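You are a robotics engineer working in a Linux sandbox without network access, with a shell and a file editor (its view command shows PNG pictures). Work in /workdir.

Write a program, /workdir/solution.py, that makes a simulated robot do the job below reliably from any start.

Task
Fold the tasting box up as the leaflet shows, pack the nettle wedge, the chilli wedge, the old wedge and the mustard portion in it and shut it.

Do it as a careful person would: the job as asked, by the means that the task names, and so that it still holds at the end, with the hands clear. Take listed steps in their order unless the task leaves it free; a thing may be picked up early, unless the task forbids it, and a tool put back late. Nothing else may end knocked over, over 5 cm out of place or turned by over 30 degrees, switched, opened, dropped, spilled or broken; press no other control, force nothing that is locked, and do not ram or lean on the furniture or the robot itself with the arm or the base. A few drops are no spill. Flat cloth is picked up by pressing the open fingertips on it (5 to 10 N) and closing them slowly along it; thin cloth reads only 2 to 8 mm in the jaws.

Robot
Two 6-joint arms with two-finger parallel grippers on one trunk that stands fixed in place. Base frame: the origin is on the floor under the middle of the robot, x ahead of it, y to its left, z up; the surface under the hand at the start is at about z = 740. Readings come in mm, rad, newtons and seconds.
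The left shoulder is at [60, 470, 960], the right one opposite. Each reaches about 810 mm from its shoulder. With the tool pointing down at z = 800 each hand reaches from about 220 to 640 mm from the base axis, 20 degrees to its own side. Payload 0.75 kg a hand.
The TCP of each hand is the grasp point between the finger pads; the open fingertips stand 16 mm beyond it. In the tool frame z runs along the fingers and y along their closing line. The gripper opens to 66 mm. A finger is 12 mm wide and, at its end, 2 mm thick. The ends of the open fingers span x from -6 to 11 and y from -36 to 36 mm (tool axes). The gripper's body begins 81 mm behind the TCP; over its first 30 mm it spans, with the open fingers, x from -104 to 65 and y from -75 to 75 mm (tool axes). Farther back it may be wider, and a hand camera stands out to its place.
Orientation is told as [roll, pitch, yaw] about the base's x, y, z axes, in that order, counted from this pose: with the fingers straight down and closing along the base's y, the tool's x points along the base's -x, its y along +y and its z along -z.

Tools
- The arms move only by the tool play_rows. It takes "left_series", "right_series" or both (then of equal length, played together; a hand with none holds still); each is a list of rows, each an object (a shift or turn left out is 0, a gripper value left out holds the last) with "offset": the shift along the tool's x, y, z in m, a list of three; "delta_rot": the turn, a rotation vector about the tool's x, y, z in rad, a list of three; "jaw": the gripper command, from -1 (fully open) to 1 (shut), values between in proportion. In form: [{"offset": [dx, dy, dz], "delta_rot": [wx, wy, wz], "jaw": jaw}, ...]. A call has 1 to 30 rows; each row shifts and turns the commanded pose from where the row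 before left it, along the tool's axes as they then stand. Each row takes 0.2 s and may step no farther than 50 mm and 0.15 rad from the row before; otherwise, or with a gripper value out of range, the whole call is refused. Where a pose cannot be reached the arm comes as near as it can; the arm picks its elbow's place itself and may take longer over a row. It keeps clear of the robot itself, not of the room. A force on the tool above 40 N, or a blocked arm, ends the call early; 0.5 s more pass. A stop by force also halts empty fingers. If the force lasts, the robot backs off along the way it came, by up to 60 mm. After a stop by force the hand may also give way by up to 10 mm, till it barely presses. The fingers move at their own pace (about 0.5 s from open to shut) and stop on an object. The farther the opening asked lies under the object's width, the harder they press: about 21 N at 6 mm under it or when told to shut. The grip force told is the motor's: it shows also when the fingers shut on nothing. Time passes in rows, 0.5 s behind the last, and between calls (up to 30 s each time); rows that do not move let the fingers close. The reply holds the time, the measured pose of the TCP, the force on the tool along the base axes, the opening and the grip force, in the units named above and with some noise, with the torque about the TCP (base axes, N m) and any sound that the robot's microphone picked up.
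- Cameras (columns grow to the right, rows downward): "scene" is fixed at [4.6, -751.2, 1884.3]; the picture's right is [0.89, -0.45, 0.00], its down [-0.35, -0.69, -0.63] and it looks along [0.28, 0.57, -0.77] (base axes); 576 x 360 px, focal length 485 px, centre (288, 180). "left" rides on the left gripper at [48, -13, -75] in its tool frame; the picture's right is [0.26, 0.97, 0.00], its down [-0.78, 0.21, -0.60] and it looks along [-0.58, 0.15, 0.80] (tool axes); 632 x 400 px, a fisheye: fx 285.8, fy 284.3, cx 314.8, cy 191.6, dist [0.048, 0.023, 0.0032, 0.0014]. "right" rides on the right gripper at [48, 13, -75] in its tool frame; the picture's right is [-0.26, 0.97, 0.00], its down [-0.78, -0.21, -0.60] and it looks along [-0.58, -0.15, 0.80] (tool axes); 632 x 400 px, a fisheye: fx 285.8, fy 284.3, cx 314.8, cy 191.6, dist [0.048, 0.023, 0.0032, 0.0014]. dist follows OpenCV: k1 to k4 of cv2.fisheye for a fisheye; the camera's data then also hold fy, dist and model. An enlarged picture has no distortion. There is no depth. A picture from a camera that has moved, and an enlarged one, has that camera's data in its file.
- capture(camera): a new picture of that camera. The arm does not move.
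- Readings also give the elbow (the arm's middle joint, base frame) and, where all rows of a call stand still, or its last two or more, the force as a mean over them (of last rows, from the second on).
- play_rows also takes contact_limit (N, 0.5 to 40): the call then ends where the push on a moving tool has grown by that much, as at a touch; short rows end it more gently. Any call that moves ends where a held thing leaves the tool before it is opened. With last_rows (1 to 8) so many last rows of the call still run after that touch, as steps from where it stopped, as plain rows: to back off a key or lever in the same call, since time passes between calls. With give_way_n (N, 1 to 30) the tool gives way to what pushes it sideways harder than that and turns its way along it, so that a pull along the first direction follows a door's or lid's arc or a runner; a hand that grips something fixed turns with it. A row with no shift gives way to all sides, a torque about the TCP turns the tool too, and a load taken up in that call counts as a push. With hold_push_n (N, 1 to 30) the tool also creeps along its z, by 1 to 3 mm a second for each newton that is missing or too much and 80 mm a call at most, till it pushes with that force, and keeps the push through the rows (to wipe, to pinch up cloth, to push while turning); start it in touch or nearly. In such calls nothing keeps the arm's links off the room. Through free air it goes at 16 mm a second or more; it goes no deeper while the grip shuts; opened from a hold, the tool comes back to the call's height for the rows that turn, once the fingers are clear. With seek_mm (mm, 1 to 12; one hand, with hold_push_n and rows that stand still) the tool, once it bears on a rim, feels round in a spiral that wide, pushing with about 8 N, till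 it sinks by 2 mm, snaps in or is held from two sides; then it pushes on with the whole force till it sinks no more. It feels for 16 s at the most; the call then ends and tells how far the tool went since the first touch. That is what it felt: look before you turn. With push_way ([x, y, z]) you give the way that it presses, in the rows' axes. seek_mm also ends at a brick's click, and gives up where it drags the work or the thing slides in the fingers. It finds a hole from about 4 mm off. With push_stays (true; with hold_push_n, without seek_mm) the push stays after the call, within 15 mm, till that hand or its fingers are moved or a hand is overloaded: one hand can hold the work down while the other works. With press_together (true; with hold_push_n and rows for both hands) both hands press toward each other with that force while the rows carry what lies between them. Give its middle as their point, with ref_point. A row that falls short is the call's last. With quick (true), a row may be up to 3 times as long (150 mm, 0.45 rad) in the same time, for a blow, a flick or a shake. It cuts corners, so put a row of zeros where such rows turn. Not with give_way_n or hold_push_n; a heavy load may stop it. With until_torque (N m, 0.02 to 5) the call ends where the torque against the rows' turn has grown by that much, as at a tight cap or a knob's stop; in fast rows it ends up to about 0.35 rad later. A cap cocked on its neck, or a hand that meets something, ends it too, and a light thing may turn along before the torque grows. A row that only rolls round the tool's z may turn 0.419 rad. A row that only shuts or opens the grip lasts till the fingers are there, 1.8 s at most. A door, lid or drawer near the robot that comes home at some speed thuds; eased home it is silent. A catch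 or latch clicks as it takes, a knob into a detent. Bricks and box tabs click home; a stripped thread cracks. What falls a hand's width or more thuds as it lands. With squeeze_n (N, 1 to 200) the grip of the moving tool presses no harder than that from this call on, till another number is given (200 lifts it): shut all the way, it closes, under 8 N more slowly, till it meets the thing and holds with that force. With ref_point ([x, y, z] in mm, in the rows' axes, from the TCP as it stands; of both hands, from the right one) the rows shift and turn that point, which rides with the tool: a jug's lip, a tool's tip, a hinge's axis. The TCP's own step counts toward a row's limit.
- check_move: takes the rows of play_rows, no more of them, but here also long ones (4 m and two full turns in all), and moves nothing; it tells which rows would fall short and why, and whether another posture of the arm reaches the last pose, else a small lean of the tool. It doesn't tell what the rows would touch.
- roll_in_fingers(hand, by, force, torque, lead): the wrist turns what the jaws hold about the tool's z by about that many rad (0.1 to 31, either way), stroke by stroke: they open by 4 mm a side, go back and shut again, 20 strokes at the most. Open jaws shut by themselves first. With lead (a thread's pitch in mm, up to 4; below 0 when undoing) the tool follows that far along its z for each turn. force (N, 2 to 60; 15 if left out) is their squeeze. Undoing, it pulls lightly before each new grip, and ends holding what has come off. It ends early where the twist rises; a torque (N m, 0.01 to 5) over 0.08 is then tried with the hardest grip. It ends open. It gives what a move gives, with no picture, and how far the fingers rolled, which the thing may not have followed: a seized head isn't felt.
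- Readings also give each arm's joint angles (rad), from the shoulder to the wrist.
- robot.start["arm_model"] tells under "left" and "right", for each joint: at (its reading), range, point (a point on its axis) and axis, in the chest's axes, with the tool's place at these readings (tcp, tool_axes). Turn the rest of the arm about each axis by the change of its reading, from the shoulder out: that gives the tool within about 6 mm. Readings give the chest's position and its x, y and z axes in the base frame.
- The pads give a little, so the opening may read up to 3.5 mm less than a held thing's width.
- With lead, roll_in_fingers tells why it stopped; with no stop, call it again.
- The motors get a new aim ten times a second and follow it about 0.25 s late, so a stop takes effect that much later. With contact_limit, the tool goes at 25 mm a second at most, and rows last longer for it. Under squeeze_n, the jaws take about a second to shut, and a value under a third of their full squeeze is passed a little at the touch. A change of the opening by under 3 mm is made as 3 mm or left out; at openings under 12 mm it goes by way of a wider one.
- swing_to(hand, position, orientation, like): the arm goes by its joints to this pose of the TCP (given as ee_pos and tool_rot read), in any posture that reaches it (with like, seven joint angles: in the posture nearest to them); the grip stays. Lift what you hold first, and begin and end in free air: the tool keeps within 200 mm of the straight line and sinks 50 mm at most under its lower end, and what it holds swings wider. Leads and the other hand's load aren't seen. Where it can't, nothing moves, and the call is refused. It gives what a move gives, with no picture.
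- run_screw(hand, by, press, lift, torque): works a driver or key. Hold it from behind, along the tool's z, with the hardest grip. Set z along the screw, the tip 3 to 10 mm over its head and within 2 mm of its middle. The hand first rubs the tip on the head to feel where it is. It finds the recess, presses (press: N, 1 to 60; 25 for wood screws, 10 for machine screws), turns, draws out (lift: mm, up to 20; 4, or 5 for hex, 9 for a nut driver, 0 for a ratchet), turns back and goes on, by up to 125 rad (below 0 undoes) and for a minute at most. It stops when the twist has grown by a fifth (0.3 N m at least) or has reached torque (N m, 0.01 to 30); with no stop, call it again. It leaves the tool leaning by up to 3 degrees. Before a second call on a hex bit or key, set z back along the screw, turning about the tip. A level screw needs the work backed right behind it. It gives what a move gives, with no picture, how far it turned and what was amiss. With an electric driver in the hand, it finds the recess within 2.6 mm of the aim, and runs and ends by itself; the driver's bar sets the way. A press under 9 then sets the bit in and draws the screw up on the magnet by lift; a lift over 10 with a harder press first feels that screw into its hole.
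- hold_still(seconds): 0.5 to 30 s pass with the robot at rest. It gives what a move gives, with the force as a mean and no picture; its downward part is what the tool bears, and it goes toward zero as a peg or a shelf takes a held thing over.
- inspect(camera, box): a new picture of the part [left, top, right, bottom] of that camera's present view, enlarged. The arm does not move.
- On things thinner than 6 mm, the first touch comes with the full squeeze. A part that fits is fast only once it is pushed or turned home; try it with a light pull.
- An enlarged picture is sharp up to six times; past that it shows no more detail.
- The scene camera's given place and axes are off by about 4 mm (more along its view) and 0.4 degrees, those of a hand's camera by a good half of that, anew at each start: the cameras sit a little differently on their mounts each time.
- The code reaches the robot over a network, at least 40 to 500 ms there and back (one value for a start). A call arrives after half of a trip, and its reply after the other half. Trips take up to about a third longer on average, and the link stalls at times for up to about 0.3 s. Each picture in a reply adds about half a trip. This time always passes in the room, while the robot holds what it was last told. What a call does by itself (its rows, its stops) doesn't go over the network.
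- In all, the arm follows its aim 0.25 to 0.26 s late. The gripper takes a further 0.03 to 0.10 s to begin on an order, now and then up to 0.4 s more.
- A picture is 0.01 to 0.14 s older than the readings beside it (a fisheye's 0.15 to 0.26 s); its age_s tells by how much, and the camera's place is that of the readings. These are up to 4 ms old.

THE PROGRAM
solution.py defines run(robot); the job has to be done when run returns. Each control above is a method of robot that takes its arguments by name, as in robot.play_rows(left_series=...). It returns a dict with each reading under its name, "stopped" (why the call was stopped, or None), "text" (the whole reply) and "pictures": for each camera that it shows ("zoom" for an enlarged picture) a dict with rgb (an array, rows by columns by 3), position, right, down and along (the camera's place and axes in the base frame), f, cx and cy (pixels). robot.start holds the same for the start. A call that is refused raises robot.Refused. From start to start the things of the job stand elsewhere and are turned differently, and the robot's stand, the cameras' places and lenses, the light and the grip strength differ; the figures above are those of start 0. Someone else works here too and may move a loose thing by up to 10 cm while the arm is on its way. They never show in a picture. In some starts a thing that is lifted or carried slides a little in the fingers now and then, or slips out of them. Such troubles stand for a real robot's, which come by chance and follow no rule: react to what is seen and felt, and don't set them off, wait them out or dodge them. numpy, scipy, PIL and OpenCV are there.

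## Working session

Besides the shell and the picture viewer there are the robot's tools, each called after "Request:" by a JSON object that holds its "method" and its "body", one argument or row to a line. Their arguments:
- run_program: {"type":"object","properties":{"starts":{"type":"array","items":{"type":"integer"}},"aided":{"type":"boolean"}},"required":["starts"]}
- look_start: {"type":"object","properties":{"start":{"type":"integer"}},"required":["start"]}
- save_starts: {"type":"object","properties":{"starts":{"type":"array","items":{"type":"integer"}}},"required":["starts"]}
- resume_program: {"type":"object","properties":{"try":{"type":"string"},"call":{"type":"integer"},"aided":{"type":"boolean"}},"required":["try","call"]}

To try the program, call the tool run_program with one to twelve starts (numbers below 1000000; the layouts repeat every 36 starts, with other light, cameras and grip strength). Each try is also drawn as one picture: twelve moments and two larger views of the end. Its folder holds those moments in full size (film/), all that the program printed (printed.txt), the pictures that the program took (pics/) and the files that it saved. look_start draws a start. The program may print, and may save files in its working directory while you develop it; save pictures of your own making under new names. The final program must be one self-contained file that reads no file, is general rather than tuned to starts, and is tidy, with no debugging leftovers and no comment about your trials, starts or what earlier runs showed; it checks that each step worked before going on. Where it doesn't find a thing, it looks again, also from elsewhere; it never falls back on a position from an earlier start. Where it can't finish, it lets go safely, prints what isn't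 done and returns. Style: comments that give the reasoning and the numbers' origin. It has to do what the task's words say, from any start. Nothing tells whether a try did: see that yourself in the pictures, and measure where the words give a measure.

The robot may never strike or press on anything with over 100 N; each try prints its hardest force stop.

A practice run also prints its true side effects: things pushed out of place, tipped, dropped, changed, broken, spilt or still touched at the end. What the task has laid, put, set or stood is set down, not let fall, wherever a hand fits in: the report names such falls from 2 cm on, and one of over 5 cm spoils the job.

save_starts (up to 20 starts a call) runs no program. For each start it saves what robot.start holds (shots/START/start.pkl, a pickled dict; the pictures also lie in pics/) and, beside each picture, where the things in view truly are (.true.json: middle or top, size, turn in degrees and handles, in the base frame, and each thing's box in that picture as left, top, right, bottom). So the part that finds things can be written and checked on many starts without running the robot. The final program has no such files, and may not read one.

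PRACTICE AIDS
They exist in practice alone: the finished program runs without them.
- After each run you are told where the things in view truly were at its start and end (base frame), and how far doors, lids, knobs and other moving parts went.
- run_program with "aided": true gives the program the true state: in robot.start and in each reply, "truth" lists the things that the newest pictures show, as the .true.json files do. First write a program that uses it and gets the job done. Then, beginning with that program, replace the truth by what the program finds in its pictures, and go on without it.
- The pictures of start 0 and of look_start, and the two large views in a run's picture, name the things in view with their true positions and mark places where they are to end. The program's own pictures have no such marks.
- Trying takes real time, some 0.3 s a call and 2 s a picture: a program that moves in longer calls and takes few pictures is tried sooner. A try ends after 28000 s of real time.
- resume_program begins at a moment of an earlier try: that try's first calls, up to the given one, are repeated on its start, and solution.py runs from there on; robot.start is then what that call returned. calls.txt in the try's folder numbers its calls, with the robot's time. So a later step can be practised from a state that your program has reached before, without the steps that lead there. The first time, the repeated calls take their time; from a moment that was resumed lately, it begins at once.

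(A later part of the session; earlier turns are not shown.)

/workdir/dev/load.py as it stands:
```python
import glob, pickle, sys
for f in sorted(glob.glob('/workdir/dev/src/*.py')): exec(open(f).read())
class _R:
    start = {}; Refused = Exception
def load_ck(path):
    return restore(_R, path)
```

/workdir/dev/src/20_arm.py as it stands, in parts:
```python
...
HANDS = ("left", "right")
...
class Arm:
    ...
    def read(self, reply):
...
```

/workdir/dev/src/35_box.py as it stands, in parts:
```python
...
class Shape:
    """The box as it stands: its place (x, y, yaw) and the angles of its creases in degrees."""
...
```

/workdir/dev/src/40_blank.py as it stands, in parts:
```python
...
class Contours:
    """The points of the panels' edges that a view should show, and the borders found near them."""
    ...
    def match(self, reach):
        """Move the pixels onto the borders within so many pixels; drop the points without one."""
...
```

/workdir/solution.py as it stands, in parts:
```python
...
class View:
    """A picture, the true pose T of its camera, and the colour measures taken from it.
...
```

```bash
cd /workdir; cat dev/src/30_vision.py dev/src/50_robot.py
```

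```text
# ---------------------------------------------------------------------------------------------
# Pictures
# ---------------------------------------------------------------------------------------------

# Colours are told by log(red / green) and log(blue / green), which shade hardly changes. Each
# picture is balanced so that the table has its usual colour, the mean over many lights.
TABLE_HUE, CARD_HUE = vec(-0.27, -0.20), vec(0.13, -0.28)


def camera_pose(picture):
    R = np.stack([picture["right"], picture["down"], picture["along"]], 1)
    return pose(picture["position"], Rotation.from_matrix(R).as_matrix())


class View:
    """A picture, the true pose T of its camera, and the colour measures taken from it.

    `mount` is the camera's pose on its tool, if it rides on one.
    """

    def __init__(self, picture, T, mount=None):
        self.lens = {k: picture[k] for k in ("f", "fy", "cx", "cy", "dist") if k in picture}
        self.T, self.mount = T, mount
        self.rgb = cv2.GaussianBlur(picture["rgb"].astype(np.float32), (0, 0), 0.7)
        logs = np.log(self.rgb + 4)
        self.light = logs.mean(2)
        self.hue = logs[..., ::2] - logs[..., 1:2]
        # Where the table has to be, it is the greenest thing of any size.
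        hues = np.stack([self.on_table(self.hue[..., k], (300, 600), 560)[2].ravel() for k in (0, 1)], 1)
        lights = self.on_table(self.light, (300, 600), 560)[2].ravel()
        hues, lights = hues[lights > np.log(60)], lights[lights > np.log(60)]
        self.table_light = np.log(120)
        if len(hues) > 50:
            table = hues[:, 0] < np.percentile(hues[:, 0], 5) + 0.1
            cast = np.median(hues[table], 0) - TABLE_HUE
            if cast[0] < 0.22:
                self.hue, self.table_light = self.hue - cast, np.median(lights[table])
        # Red against blue, scaled to 0 on the table and 1 on card; the grey robot reads 0.15.
        self.card = (self.hue - TABLE_HUE) @ (1, -1) / ((CARD_HUE - TABLE_HUE) @ (1, -1))
        # Green against red: 1 on the table, 0 on card and 0.3 on grey.
        self.green = (CARD_HUE[0] - self.hue[..., 0]) / (CARD_HUE[0] - TABLE_HUE[0])

    def project(self, X, T=None):
        T = self.T if T is None else T
        Y = (X - T[:3, 3]) @ T[:3, :3]
        lens = self.lens
        if lens.get("dist") is not None:
            r = np.hypot(Y[..., 0], Y[..., 1]) + 1e-9
            t = np.arctan2(r, Y[..., 2])
            s = t * np.polyval(np.r_[lens["dist"][::-1], 1], t * t) / r
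        else:
            s = 1 / np.maximum(Y[..., 2], 1.0)
        return np.stack([lens["f"] * Y[..., 0] * s + lens["cx"],
                         lens.get("fy", lens["f"]) * Y[..., 1] * s + lens["cy"]], -1)

    def sample(self, image, px):
        """The image's values at pixels; nan outside it."""
        return map_coordinates(image, [px[..., 1] - 0.5, px[..., 0] - 0.5], order=1, cval=np.nan)

    def unhidden(self, X):
        """Which points are sure not to be hidden by the robot: those above or between the open
        fingers, whose lower edges run from x = -8 at the tips back at a slope of 0.36."""
        if self.mount is None:
            return np.zeros(len(X), bool)
        eye, rays = self.mount[:3, 3], (X - self.T[:3, 3]) @ self.T[:3, :3] @ self.mount[:3, :3].T
        edge = vec(1, 0, -0.36)
        reach = (vec(-8, 0, 16) - eye) @ edge / np.minimum(rays @ edge, -1e-6)
        return (rays[:, 0] > -0.36 * rays[:, 2]) | (np.abs(eye[1] + reach * rays[:, 1]) < 29)

    def on_table(self, image, depth=(100, 900), width=760, cell=4.0):
        """An image laid onto the table's plane: the cells' x and y, and the values."""
        x, y = np.meshgrid(np.arange(*depth, cell), np.arange(-width, width, cell), indexing="ij")
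        return x, y, self.sample(image, self.project(np.stack([x, y, np.full_like(x, TABLE)], -1)))


# ---------------------------------------------------------------------------------------------
# Moving and looking
# ---------------------------------------------------------------------------------------------

def grip_axes(pointing, closing):
    """The tool's axes with the fingers pointing one way and closing along (nearly) another."""
    z = unit(pointing)
    y = unit(closing - z * (np.asarray(closing) @ z))
    return np.stack([np.cross(y, z), y, z], 1)


def hand_axes(lean=(0, 0), roll=0.0):
    """The tool's axes, with its body leaning toward x and y by so many degrees. At a roll of 0
    the jaws close along y and the bulky camera mount sticks out toward x; at 90, toward y."""
    return turn(rad([-lean[1], lean[0], 0])) @ about_z(rad(roll)) @ TOOL_DOWN


def tip_at(point, R, tip=TIP):
    """The tool's pose that puts a point of the fingers at a point."""
    return pose(np.asarray(point, float) - R @ tip, R)


def raised(T, height):
    return pose(UP * height) @ T


def backed(T, distance):
    """The pose T, drawn back along the fingers."""
    return T @ pose(-UP * distance)


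class Rig:
    """The robot, with its errors taken out."""

    def __init__(self, robot):
        self.robot = robot
        self.arms = {hand: Arm(hand, robot.start) for hand in HANDS}
        self.scene_picture = robot.start["pictures"]["scene"]
        self.scene = camera_pose(self.scene_picture)
        self.time, self.clicks = 0.0, 0
        self.adrift = set()         # the hands whose command is only roughly known

    def note(self, reply):
        for arm in self.arms.values():
            arm.read(reply)
        self.time = reply["time_s"]
        self.clicks += sum(line.count("click") for line in reply["text"].splitlines() if line.startswith("heard"))
        return reply

    def swing(self, hand, q):
        """Go to the joints q through free air. Afterwards the robot's own command is known exactly."""
        arm = self.arms[hand]
        goal = arm.idle(q)
        angles = Rotation.from_matrix(goal[:3, :3] @ TOOL_DOWN).as_euler("xyz")
        like = np.insert(q * arm.signs, 2, 0.0)
        self.note(self.robot.swing_to(hand=hand, position=goal[:3, 3].tolist(),
                                      orientation=angles.tolist(), like=like.tolist()))
        arm.restart(goal, q)
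        self.adrift.discard(hand)

    def anchor(self, hand):
        """A stop leaves a hand's command somewhere near its measured pose, so it is set anew.
        The robot refuses that while the hands are close together."""
        arm = self.arms[hand]
        try:
            self.swing(hand, arm.q)
        except self.robot.Refused:
            arm.restart(arm.idle(arm.q), arm.q)
            self.adrift.add(hand)

    def play(self, tracks, carrying=False, **options):
        """Play one track of (joints, jaw, push) for each hand named; a shorter one waits at its end."""
        stops = 0
        while True:
            count = max(len(track) for track in tracks.values())
            tracks = {hand: track + track[-1:] * (count - len(track)) for hand, track in tracks.items()}
            series = {hand + "_series": [self.arms[hand].row(*step) for step in track[:30]]
                      for hand, track in tracks.items()}
            reply = self.note(self.robot.play_rows(**series, **options))
            why = reply["stopped"] or "".join(str(reply[key]) for key in reply if "out of reach" in key)
            if not why and count <= 30:
                return reply
            if not why:
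                tracks = {hand: track[30:] for hand, track in tracks.items()}
                continue
            held = {hand: [(arm.aim, None, arm.push)] for hand, arm in self.arms.items()}
            for hand, arm in self.arms.items():
                arm.jaw = None
                self.anchor(hand)
            # Card that gives way between the jaws is taken for a thing that has dropped out.
            stops += 1
            if carrying or "left the tool" not in why or stops > 8:
                raise Stopped(why)
            row = int(re.search(r"row (\d+)", why).group(1)) - 1
            rest = {**held, **{hand: track[row:] for hand, track in tracks.items()}}
            tracks = {hand: [(self.arms[hand].q, None, track[0][2] * share) for share in (0.35, 0.7)] + track
                      for hand, track in rest.items()}

    def track(self, hand, goals, step=30.0, jaw=None):
        """Joints along straight lines through the goals, `step` mm of the fingertips to a row.

        A goal is a pose, or a pose with the jaws' opening and the force to push with there.
        """
        arm = self.arms[hand]
        q, shift = arm.aim, pose(TIP)
        last, pushed, track = arm.tool(q) @ shift, arm.push, []
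        for goal in goals:
            goal, opening, push = goal if isinstance(goal, tuple) else (goal, jaw, np.zeros(3))
            goal = goal @ shift
            distance, angle = gap(last, goal)
            count = int(np.ceil(max(distance / step, angle / 0.11, np.linalg.norm(push - pushed) / 4, 1)))
            for s in np.arange(1, count + 1) / count:
                before, q = q, arm.solve(between(last, goal, s) @ inverse(shift), q)
                if q is None:
                    raise Trouble(f"the {hand} hand cannot reach {np.round(goal[:3, 3])}")
                # With the wrist nearly straight, a short step can be a long way for its joints.
                parts = int(np.abs(q - before).max() / 0.2) + 1
                track += [(before + (q - before) * (i + 1) / parts, opening, pushed + s * (push - pushed))
                          for i in range(parts)]
            last, pushed = goal, push
        return track

    def joint_track(self, hand, poses, jaw=None):
        """Joints moving evenly through the poses: for free air, where it never meets a limit."""
        arm = self.arms[hand]
        last, track = arm.aim, []
        for goal in poses:
            q = arm.solve(goal)
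            if q is None:
                raise Trouble(f"the {hand} hand cannot reach {np.round(goal[:3, 3])}")
            way = [arm.nominal(last + (q - last) * s) for s in np.linspace(0, 1, 13)]
            distance, angle = 12 * np.max([gap(a, b) for a, b in zip(way, way[1:])], 0)
            count = max(1, int(np.ceil(max(distance / 35, angle / 0.11, np.abs(q - last).max() / 0.15))))
            track += [(last + (q - last) * (i + 1) / count, jaw, NONE) for i in range(count)]
            last = q
        return track

    def travel(self, hand, *poses, jaw=None):
        return self.play({hand: self.joint_track(hand, poses, jaw)})

    def go(self, hand, *poses, step=30.0, jaw=None, **options):
        return self.play({hand: self.track(hand, poses, step, jaw)}, **options)

    def go_both(self, left, right, step=30.0):
        return self.play({"left": self.track("left", left, step), "right": self.track("right", right, step)})

    def settle(self, hand, within=1.0, tries=4):
        """In free air, close in on the pose last aimed at, and learn the sag from what is left."""
        arm = self.arms[hand]
        for _ in range(tries):
            if np.linalg.norm(arm.tip() - apply(arm.tool(arm.aim), TIP)) < within:
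                break
            miss = arm.aim - arm.q
            # A joint that has to go on the way it came only needs a little more command; one that
            # has to go back has to cross its whole band of friction.
            arm.way = np.where(np.abs(miss) > rad(0.1), np.sign(miss), arm.way)
            arm.bias = np.clip(arm.bias + 0.5 * miss, -rad(1), rad(1))
            self.play({hand: [(arm.aim, None, NONE)] * 2})

    def back_off(self):
        """Open both hands a little, and draw them back along their fingers."""
        for hand, arm in self.arms.items():
            T, wide = arm.tool(), min(arm.width + 20, 66)
            self.play({hand: [(arm.q, wide, NONE)] * 4}, squeeze_n=200)
            for way_out in (backed(T, 70), backed(T, 35), raised(T, 50)):
                if arm.solve(way_out) is not None:
                    self.travel(hand, way_out)
                    break

    def look(self, *hands):
        """Views from the hands' cameras, once the arms are at rest."""
        for hand in sorted(self.adrift):
            self.anchor(hand)
        self.note(self.robot.hold_still(seconds=0.5))
        return [View(self.robot.capture(camera=arm.name)["pictures"][arm.name], arm.camera(arm.q), arm.mount)
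                for arm in map(self.arms.get, hands)]

    def overview(self, points=None):
        """A view from the scene camera, enlarged to the points if there are any."""
        if points is None:
            return View(self.robot.capture(camera="scene")["pictures"]["scene"], self.scene)
        px = View(self.scene_picture, self.scene).project(np.asarray(points))
        size = self.scene_picture["rgb"].shape[1::-1]
        low = np.clip(px.min(0) - 9, 0, np.subtract(size, 40))
        high = np.clip(px.max(0) + 9, low + 40, size)
        reply = self.robot.inspect(camera="scene", box=[int(v) for v in (*low, *high)])
        return View(reply["pictures"]["zoom"], self.scene)

    def rest_pose(self, hand):
        """High up on the hand's own side, out of the scene camera's way."""
        return tip_at((330, 400 * self.arms[hand].side, 960), TOOL_DOWN)

    def rest(self):
        self.play({hand: self.joint_track(hand, [self.rest_pose(hand)]) for hand in HANDS})

    def make_way(self, hand):
        """Take the other hand out of the middle."""
        other = OTHER[hand]
        if abs(self.arms[other].tip()[1]) < 300:
            self.travel(other, self.rest_pose(other))

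    def calibration_poses(self, hand, blank):
        """Poses over the blank that move every joint and keep much of the outline in view."""
        arm = self.arms[hand]
        middle = apply(blank, (0, 40 if hand == "left" else -190, 0))
        poses = []
        # Tips' shift out from the robot and toward the hand's side, height, tilt toward the
        # other side, tilt away from the robot, and roll of the hand (degrees).
        for out, aside, height, across, away, roll in (
                (-70, 30, 190, 0, -15, 0), (-20, 60, 150, 35, -15, 30), (-60, 40, 110, 45, 0, 80),
                (10, 20, 130, 35, 10, 110), (-30, 20, 170, 10, 10, 60), (-90, -60, 120, 20, -20, 20),
                (-60, -40, 90, 35, -10, -35), (-20, -20, 140, 30, 10, -90), (-90, 50, 100, 5, -25, -30)):
            point = middle + (out, aside * arm.side, height)
            point[0] = np.clip(point[0], 310, 470)
            R = turn(rad([-across * arm.side, -away, 0])) @ about_z(rad(roll) * arm.side) @ TOOL_DOWN
            for _ in range(12):
                q = arm.solve(tip_at(point, R))
                if q is not None and q[2] > 0.6:
                    poses.append(tip_at(point, R))
                    break
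                point += 15 * unit((arm.shoulder - point) * (1, 1, 0))
        return poses

    def close_ups(self, shape):
        """Two enlarged scene views, one of each half of the box."""
        corners = shape.corners()
        v = apply(inverse(shape.frame), corners)[:, 1]
        return [self.overview(part) for part in (corners[v > -160], corners[v < -90])]

    def find(self, shape, turns=60):
        """The box, wherever it may be, from the scene camera."""
        score, shape = search(self.overview(), shape, turns)
        if score < 0.35:
            raise Trouble("the box is not to be seen")
        return refine(self.close_ups(shape), shape, {}, (24, 12, 6, 3, 3))

    def calibrate(self):
        """Learn the arms' and cameras' errors from views of the flat blank; gives its place."""
        for hand in HANDS:
            self.swing(hand, self.arms[hand].solve(self.rest_pose(hand)))
        for _ in range(3):
            blank = self.find(Shape((400, 0, 0)))
            shots = [(None, None, lock_on(view, blank)) for view in self.close_ups(blank)]
            for hand, arm in self.arms.items():
                for T in self.calibration_poses(hand, blank.frame):
                    self.travel(hand, T)
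                    view, = self.look(hand)
                    shots.append((hand, arm.q, lock_on(view, blank)))
                self.travel(hand, self.rest_pose(hand))
            # The views only belong together if nobody has moved the blank meanwhile.
            if np.abs((self.find(blank).place - blank.place) * (1, 1, 300)).max() > 1.5:
                continue
            shots = [shot for shot in shots if shot[2] is not None]
            given = camera_pose(self.scene_picture)
            misfit, self.scene, place = adjust(self.arms, shots, given, blank.place)
            shots = [shot for shot, m in zip(shots, misfit) if m < 0.8]
            if all(sum(shot[0] == hand for shot in shots) >= 5 for hand in HANDS):
                misfit, self.scene, place = adjust(self.arms, shots, given, place)
                log('cal', len(shots), np.round(np.array(misfit) * 100), [np.round(a.error, 1) for a in self.arms.values()])
                return Shape(place)
        raise Trouble("the arms could not be calibrated on the blank")
```

```bash
cd /workdir; ls dev; cat > dev/seeview.py <<'EOF'
exec(open('/workdir/dev/load.py').read())
def load_see(path, mounts=None):
    d = pickle.load(open(path, 'rb'))
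    ck = sorted(glob.glob(os.path.dirname(path) + '/ck_*.pkl'))[0]
    job, _ = load_ck(ck)
    views = []
    for (lens, T, png), hand in zip(d['views'], HANDS):
        pic = dict(lens, rgb=cv2.imdecode(png, 1))
        views.append(View(pic, T, job.rig.arms[hand].mount))
    d['views'] = views
    return d
def draw(view, shape, scale=2, color=(0, 0, 255)):
    im = cv2.resize(np.clip(view.raw[..., ::-1], 0, 255).astype('u1'), None, fx=scale, fy=scale, interpolation=cv2.INTER_CUBIC)
    c = Contours(view, shape)
    for p in c.px: cv2.circle(im, tuple(int(v) for v in p * scale), 1, (255, 0, 0), -1)
    c.match(3)
    for p, oc in zip(c.px, c.on_card): cv2.circle(im, tuple(int(v) for v in p * scale), 1, (0, 255, 255) if oc else color, -1)
    return im
if __name__ == '__main__':
    d = load_see(sys.argv[1])
    print(d['before'], d['after'], d['ranges'], d['fixed'], d['truth'])
    cv2.imwrite('/workdir/dev/v.png', np.vstack([draw(v, Shape(*d['after']), 1.6) for v in d['views']]))
EOF
python3 dev/seeview.py runs/087_start48/see_0414.pkl
```

```text
alltruth.pkl
build.sh
cal1.py
cal2.py
cal3.py
cal4.pkl
cal4.py
cmd1.py
cmd2.py
col1.py
col2.py
dry.py
exp
fit1.py
geom.py
gripviews.pkl
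it0.py
it1.py
it2.py
k1.py
kin0.py
lag1.py
lag2.py
lag3.py
leaf.py
lib0.py
list_starts.py
load.py
m0.png
m1.png
m2.png
old
p.sh
plot.py
rect0.py
servo1.py
servo2.py
snaps.py
src
t1.py
t2.py
top.py
v.png
v2.png
vis0.py
which
(array([401.3,  60.6,   0. ]), {'far side': np.float64(90.17052117428656), 'far front ear': 90, 'far back ear': np.float64(95.73739254703722), 'near side': np.float64(86.3061530186042), 'near front ear': 90, 'near back ear': np.float64(95.2427905366407), 'front': 89.5, 'top': 88, 'inner': 92}) (array([400.2,  60.3,   0. ]), {'far side': np.float64(91.53619067849277), 'far front ear': 90, 'far back ear': np.float64(95.95478892753314), 'near side': np.float64(89.56638555213868), 'near front ear': 90, 'near back ear': np.float64(94.70378641897824), 'front': np.float64(79.98251853396565), 'top': 88, 'inner': 92}) {'front': (40, 95)} ['top', 'inner', 'near front ear', 'far front ear'] {'near side': 90.4, 'far side': 90.0, 'near front ear': 89.6, 'far front ear': 89.6, 'near back ear': 91.1, 'far back ear': 94.3, 'front': 89.5, 'top': 90.9, 'inner': 88.4, 'back': 0.0, 'lid': -0.0, 'near wing': 0.0, 'far wing': 0.0, 'flap': 0.0}
```

View /workdir/dev/v.png

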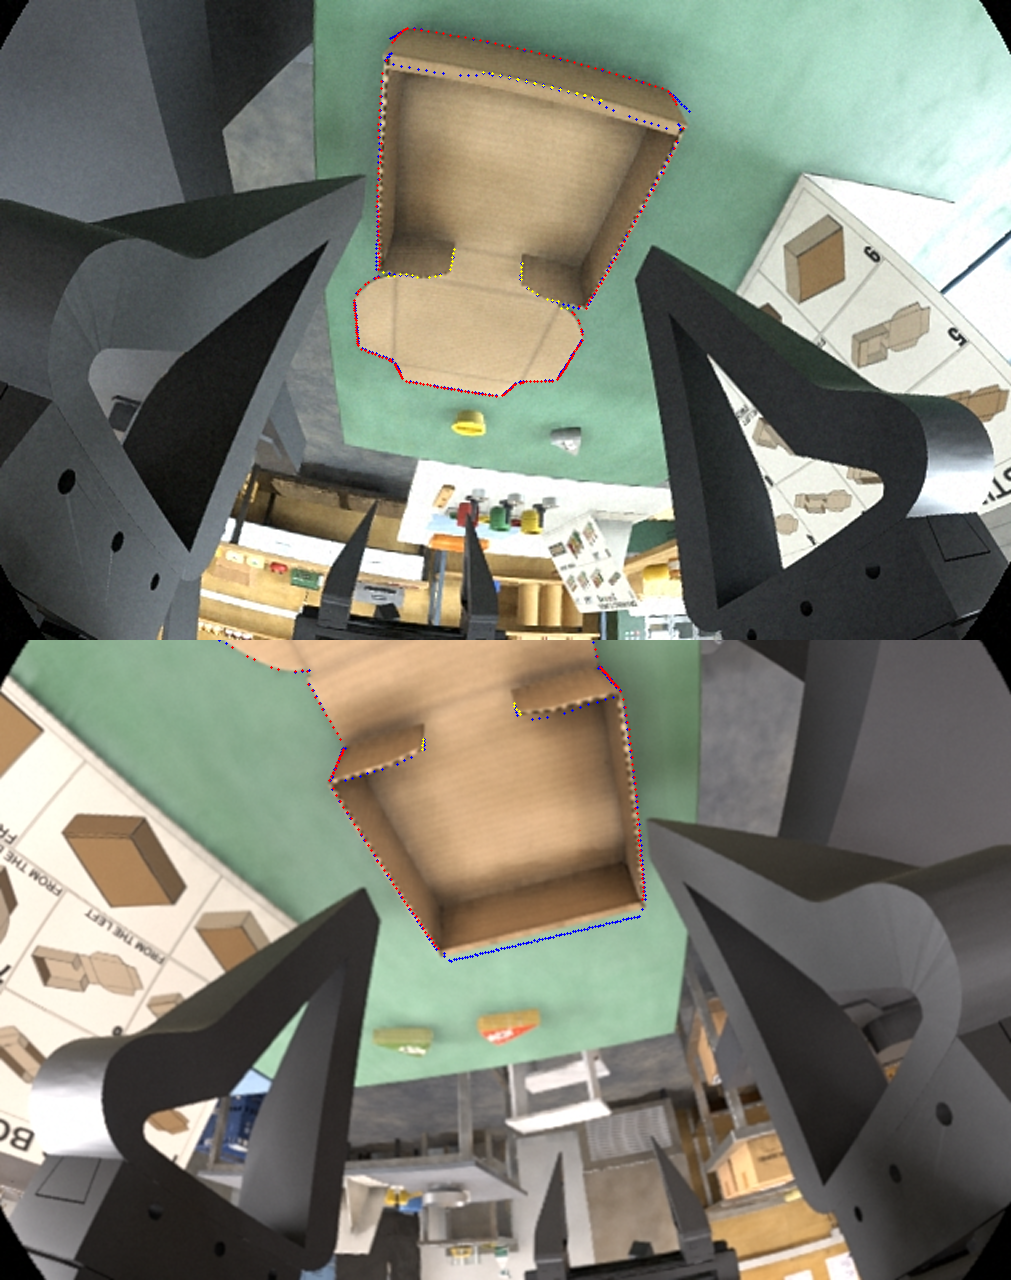

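```bash
cd /workdir; sed -n '/CHECKPOINT wings/,$p' runs/087_start53/log.txt | cut -c1-230
```

```text
CHECKPOINT wings call 804
SEE 813 [390.4   7.3   0.7] n365 fS=91(90) fBE=100(96) nS=89(89) nBE=92(90) FW=91(90) fW=93(92) nW=95(92) FL=78(72) box [388.0, 6.0, 741.0] 1 t0 nS=
CHECKPOINT back call 813
  tuck: in(43.4,31.2) out(43.4,31.2) g26 F[ 1.4  0.9 -1.8] nBE=90
  tuck: in(-47.4,29.8) out(-47.4,29.8) g26 F[ 0.6 -0.4  0.2] nBE=102 fBE=96 nW=92
  lifted: in(223.2,85.8) out(225.5,85.9) g14 F[ 0.8  3.2 -3.4] fBE=96 LID=8 nW=92 FL=73
  lifted: in(202.2,128.7) out(204.5,129.1) g13 F[0.4 1.9 0.6] fBE=96 LID=13 nW=92 FL=69
  lifted: in(171.8,169.7) out(174.0,170.4) g13 F[-0.8  2.8 -1.6] fBE=96 LID=13 nW=92 FL=65
  lifted: in(134.5,201.6) out(136.6,202.6) g13 F[-2.   2.7 -0.8] fBE=96 LID=14 nW=92 FL=61
  lifted: in(88.8,226.7) out(90.7,227.9) g13 F[-1.9  2.7 -1.9] fBE=96 LID=15 nW=92 FL=57
  lifted: in(40.7,241.4) out(42.5,242.9) g14 F[-3.   3.2 -2.3] fBE=96 LID=14 nW=92 FL=53
  back: in(170.3,172.2) out(172.5,172.9) g13 F[-1.8  3.2 -5.8] fBE=96 LID=3 nW=92 FL=67
  let go: in(131.9,221.2) out(170.2,233.4) g0 F[ 0.5  1.4 -0.2] fBE=96 nW=92 FL=67
SEE 841 [390.3   7.9   1. ] n378 fS=90(90) fBE=101(96) nS=91(89) nBE=96(90) FW=91(90) fW=92(92) nW=95(92) FL=72(67) BW=23(23) LID=-2(-1) box [389.0, 7.0, 741.0] 1 t0 nS=
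CHECKPOINT raised call 841
  upright L [99.7 45.8] [1.7 2.4] R [-85.1 112.8] [-85.1 112.8] [-5.   2.5] box [389.0, 7.0] 0 LID=12 BW=90 FL=67
  lid 55 L [99.7 45.6] [2.4 1.3] R [-49.5  92.2] [-97.6  47. ] [-3.9 -0.4] box [389.0, 7.0] 0 LID=51 BW=90 FL=67
  61/80 L [ 87.8 119. ] [0.7 2.4] R [-41.8  90.3] [-92.9  48.5] [-4.1  5.7] box [390.0, 14.0] 0 LID=54 BW=90 FL=77
  67/93 L [85.3 93.9] [2.4 2.8] R [-36.5  86.2] [-90.2  47.9] [-4.5  4.3] box [387.0, 16.0] 0 LID=59 BW=90 FL=94
  71/104 L [79.1 81.5] [5.2 2.3] R [-34.4  83.5] [-89.3  47.3] [-6.6  6.7] box [387.0, 17.0] 0 LID=62 BW=90 FL=107
  74/110 L [76.1 72. ] [4.2 1.4] R [-32.8  80.6] [-88.7  45.8] [-7.   7.4] box [387.0, 17.0] 0 LID=65 BW=90 FL=113
  78/110 L [77.9 62.8] [0.8 1.2] R [-31.   77.6] [-88.1  44.4] [-6.3  7. ] box [387.0, 17.0] 0 LID=68 BW=90 FL=113
  83/106 L [85.3 57.5] [ 1.4 -1.5] R [-29.5  75.5] [-87.3  43.6] [-7.9 11.1] box [387.0, 18.0] 0 LID=70 BW=91 FL=105
  down 4 L [86.1 56.8] [-0.1 -0.9] R [-29.5  75.3] [-87.3  43.5] [-4.1 12.7] box [387.0, 18.0] 0 LID=70 BW=91 FL=104
  down 7 L [86.4 56.6] [ 1.5 -1.9] R [-29.5  75.3] [-87.4  43.6] [-1.7 15.1] box [387.0, 18.0] 0 LID=70 BW=90 FL=104
  down 10 L [86.9 56.1] [ 0.8 -2.2] R [-29.4  74.9] [-87.3  43.2] [-3.2 16.8] box [387.0, 18.0] 0 LID=70 BW=90 FL=104
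  down 13 L [87.3 55.7] [ 0.9 -2.8] R [-29.6  74.6] [-87.5  43.1] [-1.3 18.4] box [387.0, 18.0] 0 LID=70 BW=90 FL=104
  off L [148.6 106.8] [-2.6 -3.4] R [-64.7 121.2] [-123.    91.4] [ 4.2 -1.8] box [383.0, 13.0] 0 LID=56 BW=68 FL=26
SEE 871 [384.1  14.    0.9] n281 fS=90(90) fBE=98(90) nS=92(89) nBE=95(88) FW=88(90) fW=92(91) nW=95(92) FL=23(26) BW=51(52) LID=52(50) box [383.0, 13.0, 741.0] 1 t0 nS
  upright L [99.4 44.2] [2.2 2.4] R [-50.   90.2] [-50.   90.2] [-1.6 -1.4] box [383.0, 13.0] 0 LID=61 BW=85 FL=26
  lid 55 L [99.1 43.6] [2.3 1.5] R [-34.7 106.9] [-80.2  61.6] [ 7.2 12.5] box [383.0, 8.0] 0 LID=81 BW=86 FL=25
  61/80 L [ 83.3 118.6] [-0.1  2.7] R [-33.8  99.5] [-82.9  57.6] [-3.1 12.6] box [383.0, 6.0] 0 LID=89 BW=88 FL=25
  67/93 L [80.  96.7] [0.3 3. ] R [-30.4  96.2] [-82.5  57.5] [-4.1 12.1] box [383.0, 6.0] 0 LID=88 BW=89 FL=25
  71/104 L [74.7 83.6] [3.4 2.8] R [-27.3  93.7] [-81.   57.2] [-5.8 14.9] box [383.0, 6.0] 0 LID=87 BW=90 FL=25
  74/110 L [71.7 74.7] [3.2 2.5] R [-26.5  92.6] [-80.8  57.1] [-6.4 16.1] box [383.0, 6.0] 0 LID=87 BW=90 FL=25
  78/110 L [76.2 67.1] [-0.1  2.5] R [-25.4  90.9] [-80.9  56.9] [-9.  19.2] box [383.0, 6.0] 0 LID=87 BW=90 FL=25
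  83/106 L [80.6 63. ] [-0.3  2.7] R [-24.   89.8] [-80.4  57.2] [-11.8  22.2] box [383.0, 6.0] 0 LID=87 BW=91 FL=24
  down 4 L [80.7 62.9] [-0.6  2.4] R [-23.9  89.4] [-80.2  57.2] [-10.   26.1] box [383.0, 6.0] 0 LID=87 BW=91 FL=24
  down 7 L [80.8 62.7] [-0.3  2.8] R [-24.6  88.9] [-80.3  57.1] [-4.7 25.4] box [383.0, 6.0] 0 LID=88 BW=90 FL=22
  down 10 L [80.9 62.6] [0.3 2.3] R [-24.4  88.9] [-80.2  57.1] [-5.2 30.9] box [383.0, 6.0] 0 LID=88 BW=91 FL=21
  down 13 L [81. 62.] [-0.6  1.8] R [-24.5  88.7] [-80.4  57.1] [-5.4 33.9] box [383.0, 6.0] 0 LID=88 BW=91 FL=19
  off L [142.6 112. ] [-3.2 -3.1] R [-56.  151.6] [-113.   118.7] [ 5.  -1.6] box [383.0, 7.0] 0 LID=59 BW=82 FL=26
SEE 896 [384.8   8.5   0.4] n222 fS=91(90) fBE=98(90) nS=91(89) nBE=95(89) FW=89(90) fW=94(91) nW=96(91) FL=-9(26) BW=63(82) LID=81(59) box [383.0, 7.0, 741.0] 1 t0 nS=
  upright L [99.9 43.5] [1.8 2.8] R [-48.7  93.1] [-48.7  93.1] [ 3.5 -2.9] box [391.0, 8.0] 0 LID=62 BW=83 FL=26
  lid 55 L [98.8 43.7] [2.5 1.2] R [-34.3 106.8] [-79.8  61.9] [ 4.8 13.6] box [392.0, 1.0] 0 LID=82 BW=87 FL=24
  61/80 L [ 84.9 118.9] [-0.4  2.4] R [-34.5  99.2] [-83.7  57.6] [-2.9 12.8] box [391.0, -2.0] 0 LID=90 BW=88 FL=23
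  67/93 L [81.4 95.8] [-0.3  2.2] R [-30.4  95.7] [-82.4  57.4] [-4.  13.4] box [391.0, -2.0] 0 LID=89 BW=89 FL=23
  71/104 L [74.6 83.2] [3.8 2.6] R [-27.4  93.6] [-80.7  57. ] [-4.3 14.8] box [391.0, -2.0] 0 LID=88 BW=90 FL=23
  74/110 L [71.7 74.1] [2.7 2.6] R [-26.2  92.3] [-80.4  57.2] [-6.1 15.1] box [391.0, -2.0] 0 LID=87 BW=90 FL=23
  78/110 L [77.2 66.9] [-1.5  2.3] R [-25.1  90.9] [-80.5  57.1] [-9.3 20.3] box [391.0, -2.0] 0 LID=87 BW=90 FL=23
  83/106 L [82.1 61.8] [-0.9  2. ] R [-24.2  89.7] [-80.3  57. ] [-11.6  23.1] box [391.0, -2.0] 0 LID=87 BW=91 FL=22
  down 4 L [82.3 61.7] [-0.9  3. ] R [-24.3  89.2] [-80.1  57. ] [-6.9 26.4] box [392.0, -2.0] 0 LID=88 BW=91 FL=21
  down 7 L [82.4 61.5] [-1.1  2.2] R [-24.6  88.9] [-80.2  57. ] [-5.1 28.8] box [392.0, -2.0] 0 LID=88 BW=91 FL=19
  down 10 L [82.5 61.3] [-1.7  1.8] R [-24.8  88.7] [-80.2  56.9] [-5.7 29.7] box [392.0, -2.0] 0 LID=88 BW=91 FL=18
  down 13 L [82.6 61.1] [0.3 2.3] R [-25.   88.4] [-80.3  56.9] [-5.2 33.6] box [392.0, -2.0] 0 LID=88 BW=91 FL=16
  off L [146.3 110.9] [-2.4 -3. ] R [-56.3 150.8] [-113.  118.] [ 4.2 -1.9] box [392.0, -1.0] 0 LID=60 BW=82 FL=26
SEE 924 [393.3   0.3   0.8] n249 fS=91(90) fBE=98(90) nS=91(89) nBE=95(89) FW=88(90) fW=95(89) nW=99(90) FL=-7(26) BW=63(82) LID=82(60) box [392.0, -1.0, 741.0] 1 t0 nS
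  upright L [99.1 44.8] [2. 3.] R [-48.2  89.3] [-48.2  89.3] [ 4.2 -2.8] box [392.0, -1.0] 0 LID=65 BW=84 FL=26
  lid 55 L [99.4 44.4] [3. 1.] R [-32.8 107.6] [-78.   62.1] [ 8.5 12.3] box [392.0, -9.0] 0 LID=82 BW=87 FL=21
  61/80 L [ 84.8 120.6] [-0.7  2.4] R [-34.   99.4] [-83.6  57.6] [-4.  12.9] box [393.0, -16.0] 0 LID=90 BW=88 FL=17
  67/93 L [81.6 97.9] [0.1 1.9] R [-29.7  96.3] [-81.7  57.6] [-4.2 13.5] box [393.0, -16.0] 0 LID=88 BW=90 FL=17
  71/104 L [75.9 84.4] [4.1 1.8] R [-27.7  94. ] [-81.4  57.3] [-5.3 14.9] box [393.0, -16.0] 0 LID=88 BW=90 FL=17
  74/110 L [73.2 75.9] [3.4 2.3] R [-26.6  92.4] [-81.3  57.1] [-7.1 17. ] box [393.0, -16.0] 0 LID=88 BW=90 FL=17
  78/110 L [78.2 68.1] [-1.5  1.4] R [-25.8  91.1] [-81.3  57.1] [-9.6 18.3] box [393.0, -16.0] 0 LID=88 BW=91 FL=17
  83/106 L [83.  63.2] [-0.7  3.6] R [-24.8  89.8] [-81.1  57. ] [-11.1  23.3] box [393.0, -15.0] 0 LID=88 BW=91 FL=17
  down 4 L [83.2 63. ] [-0.9  2.2] R [-24.9  89.1] [-80.9  57. ] [-7.3 24.6] box [393.0, -15.0] 0 LID=88 BW=91 FL=16
  down 7 L [83.3 62.8] [-1.5  2.4] R [-25.   89.1] [-81.1  57. ] [-3.5 29.7] box [393.0, -15.0] 0 LID=88 BW=91 FL=15
  down 10 L [83.3 62.8] [-0.6  2.7] R [-25.2  88.8] [-81.1  56.9] [-5.5 31.8] box [393.0, -15.0] 0 LID=88 BW=91 FL=12
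  down 13 L [83.4 62.7] [-2.   2.5] R [-25.2  88.6] [-81.1  56.7] [-5.2 36.1] box [393.0, -15.0] 0 LID=88 BW=91 FL=9
  off L [146.  114.5] [-2.3 -3.2] R [-56.  151.1] [-113.3  118.3] [ 4.5 -0.9] box [394.0, -15.0] 0 LID=61 BW=83 FL=26
SEE 951 [395.3 -13.4   1.2] n243 fS=91(90) fBE=98(90) nS=91(89) nBE=95(89) FW=88(90) fW=97(89) nW=100(90) FL=-5(26) BW=64(83) LID=82(61) box [394.0, -15.0, 741.0] 2 t0 n
rned() > 174, close, 4, "the lid would not stay shut",
    ~~~~~~~~~~^^^^^^^^^^^^^^^^^^^^^^^^^^^^^^^^^^^^^^^^^^^^^^^^^^^^^^^^^^^^^^^^^
               [{"back": 88, "lid": 92, "flap": 88}, {"back": 50, "lid": 55, "flap": 40}, {"back": 25, "lid": 0}],
               ^^^^^^^^^^^^^^^^^^^^^^^^^^^^^^^^^^^^^^^^^^^^^^^^^^^^^^^^^^^^^^^^^^^^^^^^^^^^^^^^^^^^^^^^^^^^^^^^^^^
               back=(15, 90), lid=(-6, 96), flap=(0, 100))
               ^^^^^^^^^^^^^^^^^^^^^^^^^^^^^^^^^^^^^^^^^^^
  File "solution.py", line 1913, in until
    raise Trouble(failure)
<run_path>.Trouble: the lid would not stay shut

Not done: shut the lid (the lid would not stay shut).
END None 957 box [394.0, -15.0, 741.0] 2 t0 nS=89 fS=90? nFE=90? fFE=90? nBE=89 fBE=90 FW=90 WT=86 IW=94 BW=83 LID=61 nW=90 fW=89 FL=26
```

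```bash
cd /workdir; sed -n '/CHECKPOINT raised/,$p' runs/087_start54/log.txt | cut -c1-230
```

```text
CHECKPOINT raised call 863
  upright L [99.  44.2] [2.9 3.1] R [-85.8 112. ] [-85.8 112. ] [-5.8  3.6] box [391.0, 3.0] 0 BW=90 LID=12 FL=60?
  lid 55 L [99. 44.] [2.3 2.3] R [-50.4  90. ] [-98.7  45.1] [-5.  -1.3] box [391.0, 3.0] 0 BW=91 LID=53 FL=60
  61/80 L [ 84.2 121.6] [0.6 3.8] R [-42.7  84.4] [-94.2  43.2] [-4.7  1.6] box [390.0, 8.0] 0 BW=90 LID=61 FL=85
  67/93 L [84.2 96.2] [2.  2.5] R [-38.7  79.4] [-93.1  42.1] [-6.5  3.6] box [390.0, 9.0] 0 BW=90 LID=65 FL=104
  71/104 L [78.7 83.7] [5.8 2.2] R [-37.3  77. ] [-92.8  41.5] [-6.8  4.6] box [390.0, 9.0] 0 BW=90 LID=68 FL=117
  74/110 L [75.6 74. ] [4.9 2.8] R [-36.4  74.1] [-93.   40.4] [-8.7  5. ] box [390.0, 9.0] 0 BW=90 LID=71 FL=122
  78/110 L [78.3 65.7] [0.9 1.8] R [-34.5  71.8] [-92.1  39.7] [-8.3  5.5] box [391.0, 10.0] 0 BW=90 LID=73 FL=121
  83/106 L [83.4 61.6] [-0.4  1. ] R [-32.8  69.4] [-91.   38.5] [-7.9  6.9] box [391.0, 11.0] 0 BW=90 LID=76 FL=117
  down 4 L [83.9 61. ] [1.5 0.5] R [-33.7  67.3] [-92.1  36.8] [-4.1  7.3] box [391.0, 11.0] 0 BW=89 LID=79 FL=116
  down 7 L [84.4 60.5] [1.3 0.8] R [-34.   65.8] [-92.5  35.5] [-0.5  7.7] box [391.0, 11.0] 0 BW=88 LID=81 FL=116
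  down 10 L [85.  59.9] [1.5 0.6] R [-34.9  63.7] [-93.5  33.6] [-2.5  8.6] box [391.0, 11.0] 0 BW=87 LID=85 FL=116
  down 13 L [85.5 59.5] [1.3 0.4] R [-35.3  62.9] [-93.9  32.9] [-1.5 10.8] box [391.0, 11.0] 0 BW=87 LID=85 FL=116
  off L [146.4 110.7] [-3.2 -3.8] R [-67.  117.3] [-126.3   88.5] [ 4.4 -2.3] box [388.0, 8.0] 0 BW=88 LID=94 FL=86
  press 85 2 L [146.8 110.9] [-1.8 -3. ] R [36.4 68. ] [36.4 68. ] [-8.   0.7] box [388.0, 8.0] 0 BW=88? LID=94 FL=86
  press 87 2 L [146.9 111. ] [-1.7 -2.8] R [37.  62.9] [37.  62.9] [-8.9  1.1] box [388.0, 8.0] 0 BW=88? LID=94 FL=86
  press 88 2 L [146.9 111. ] [-2.5 -3.5] R [37.3 61.5] [37.3 61.5] [-7.9  0.7] box [388.0, 8.0] 0 BW=88? LID=94 FL=86
  press 89 2 L [147.1 111.1] [-2.7 -4.5] R [37.2 59.3] [37.2 59.3] [-7.9  0.6] box [388.0, 8.0] 0 BW=88? LID=94 FL=86
  press 90 2 L [147.1 111.2] [-2.3 -2.7] R [37.3 57.1] [37.3 57.1] [-7.4  2.5] box [388.0, 8.0] 0 BW=88? LID=94 FL=86
  held L [147.5 111.7] [-2.1 -2.3] R [38.9 60.9] [38.9 60.9] [-2.9 -0.4] box [388.0, 8.0] 0 BW=88? LID=94 FL=86
SEE 902 [389.7   9.7   0.7] n446 fS=93(90) fBE=98(90) nS=92(90) nBE=86(90) FW=88(90) fW=90(90) nW=91(92) FL=72(86) BW=88(88) LID=89(94) box [388.0, 8.0, 741.0] 0 t0 nS=
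CHECKPOINT shut call 902
The box is folded, packed and shut.
END None 904 box [388.0, 8.0, 741.0] 0 t0 nS=90 fS=90? nFE=90? fFE=90? nBE=90 fBE=90 FW=90 WT=88 IW=91 BW=88 LID=94 nW=92 fW=90? FL=86
```

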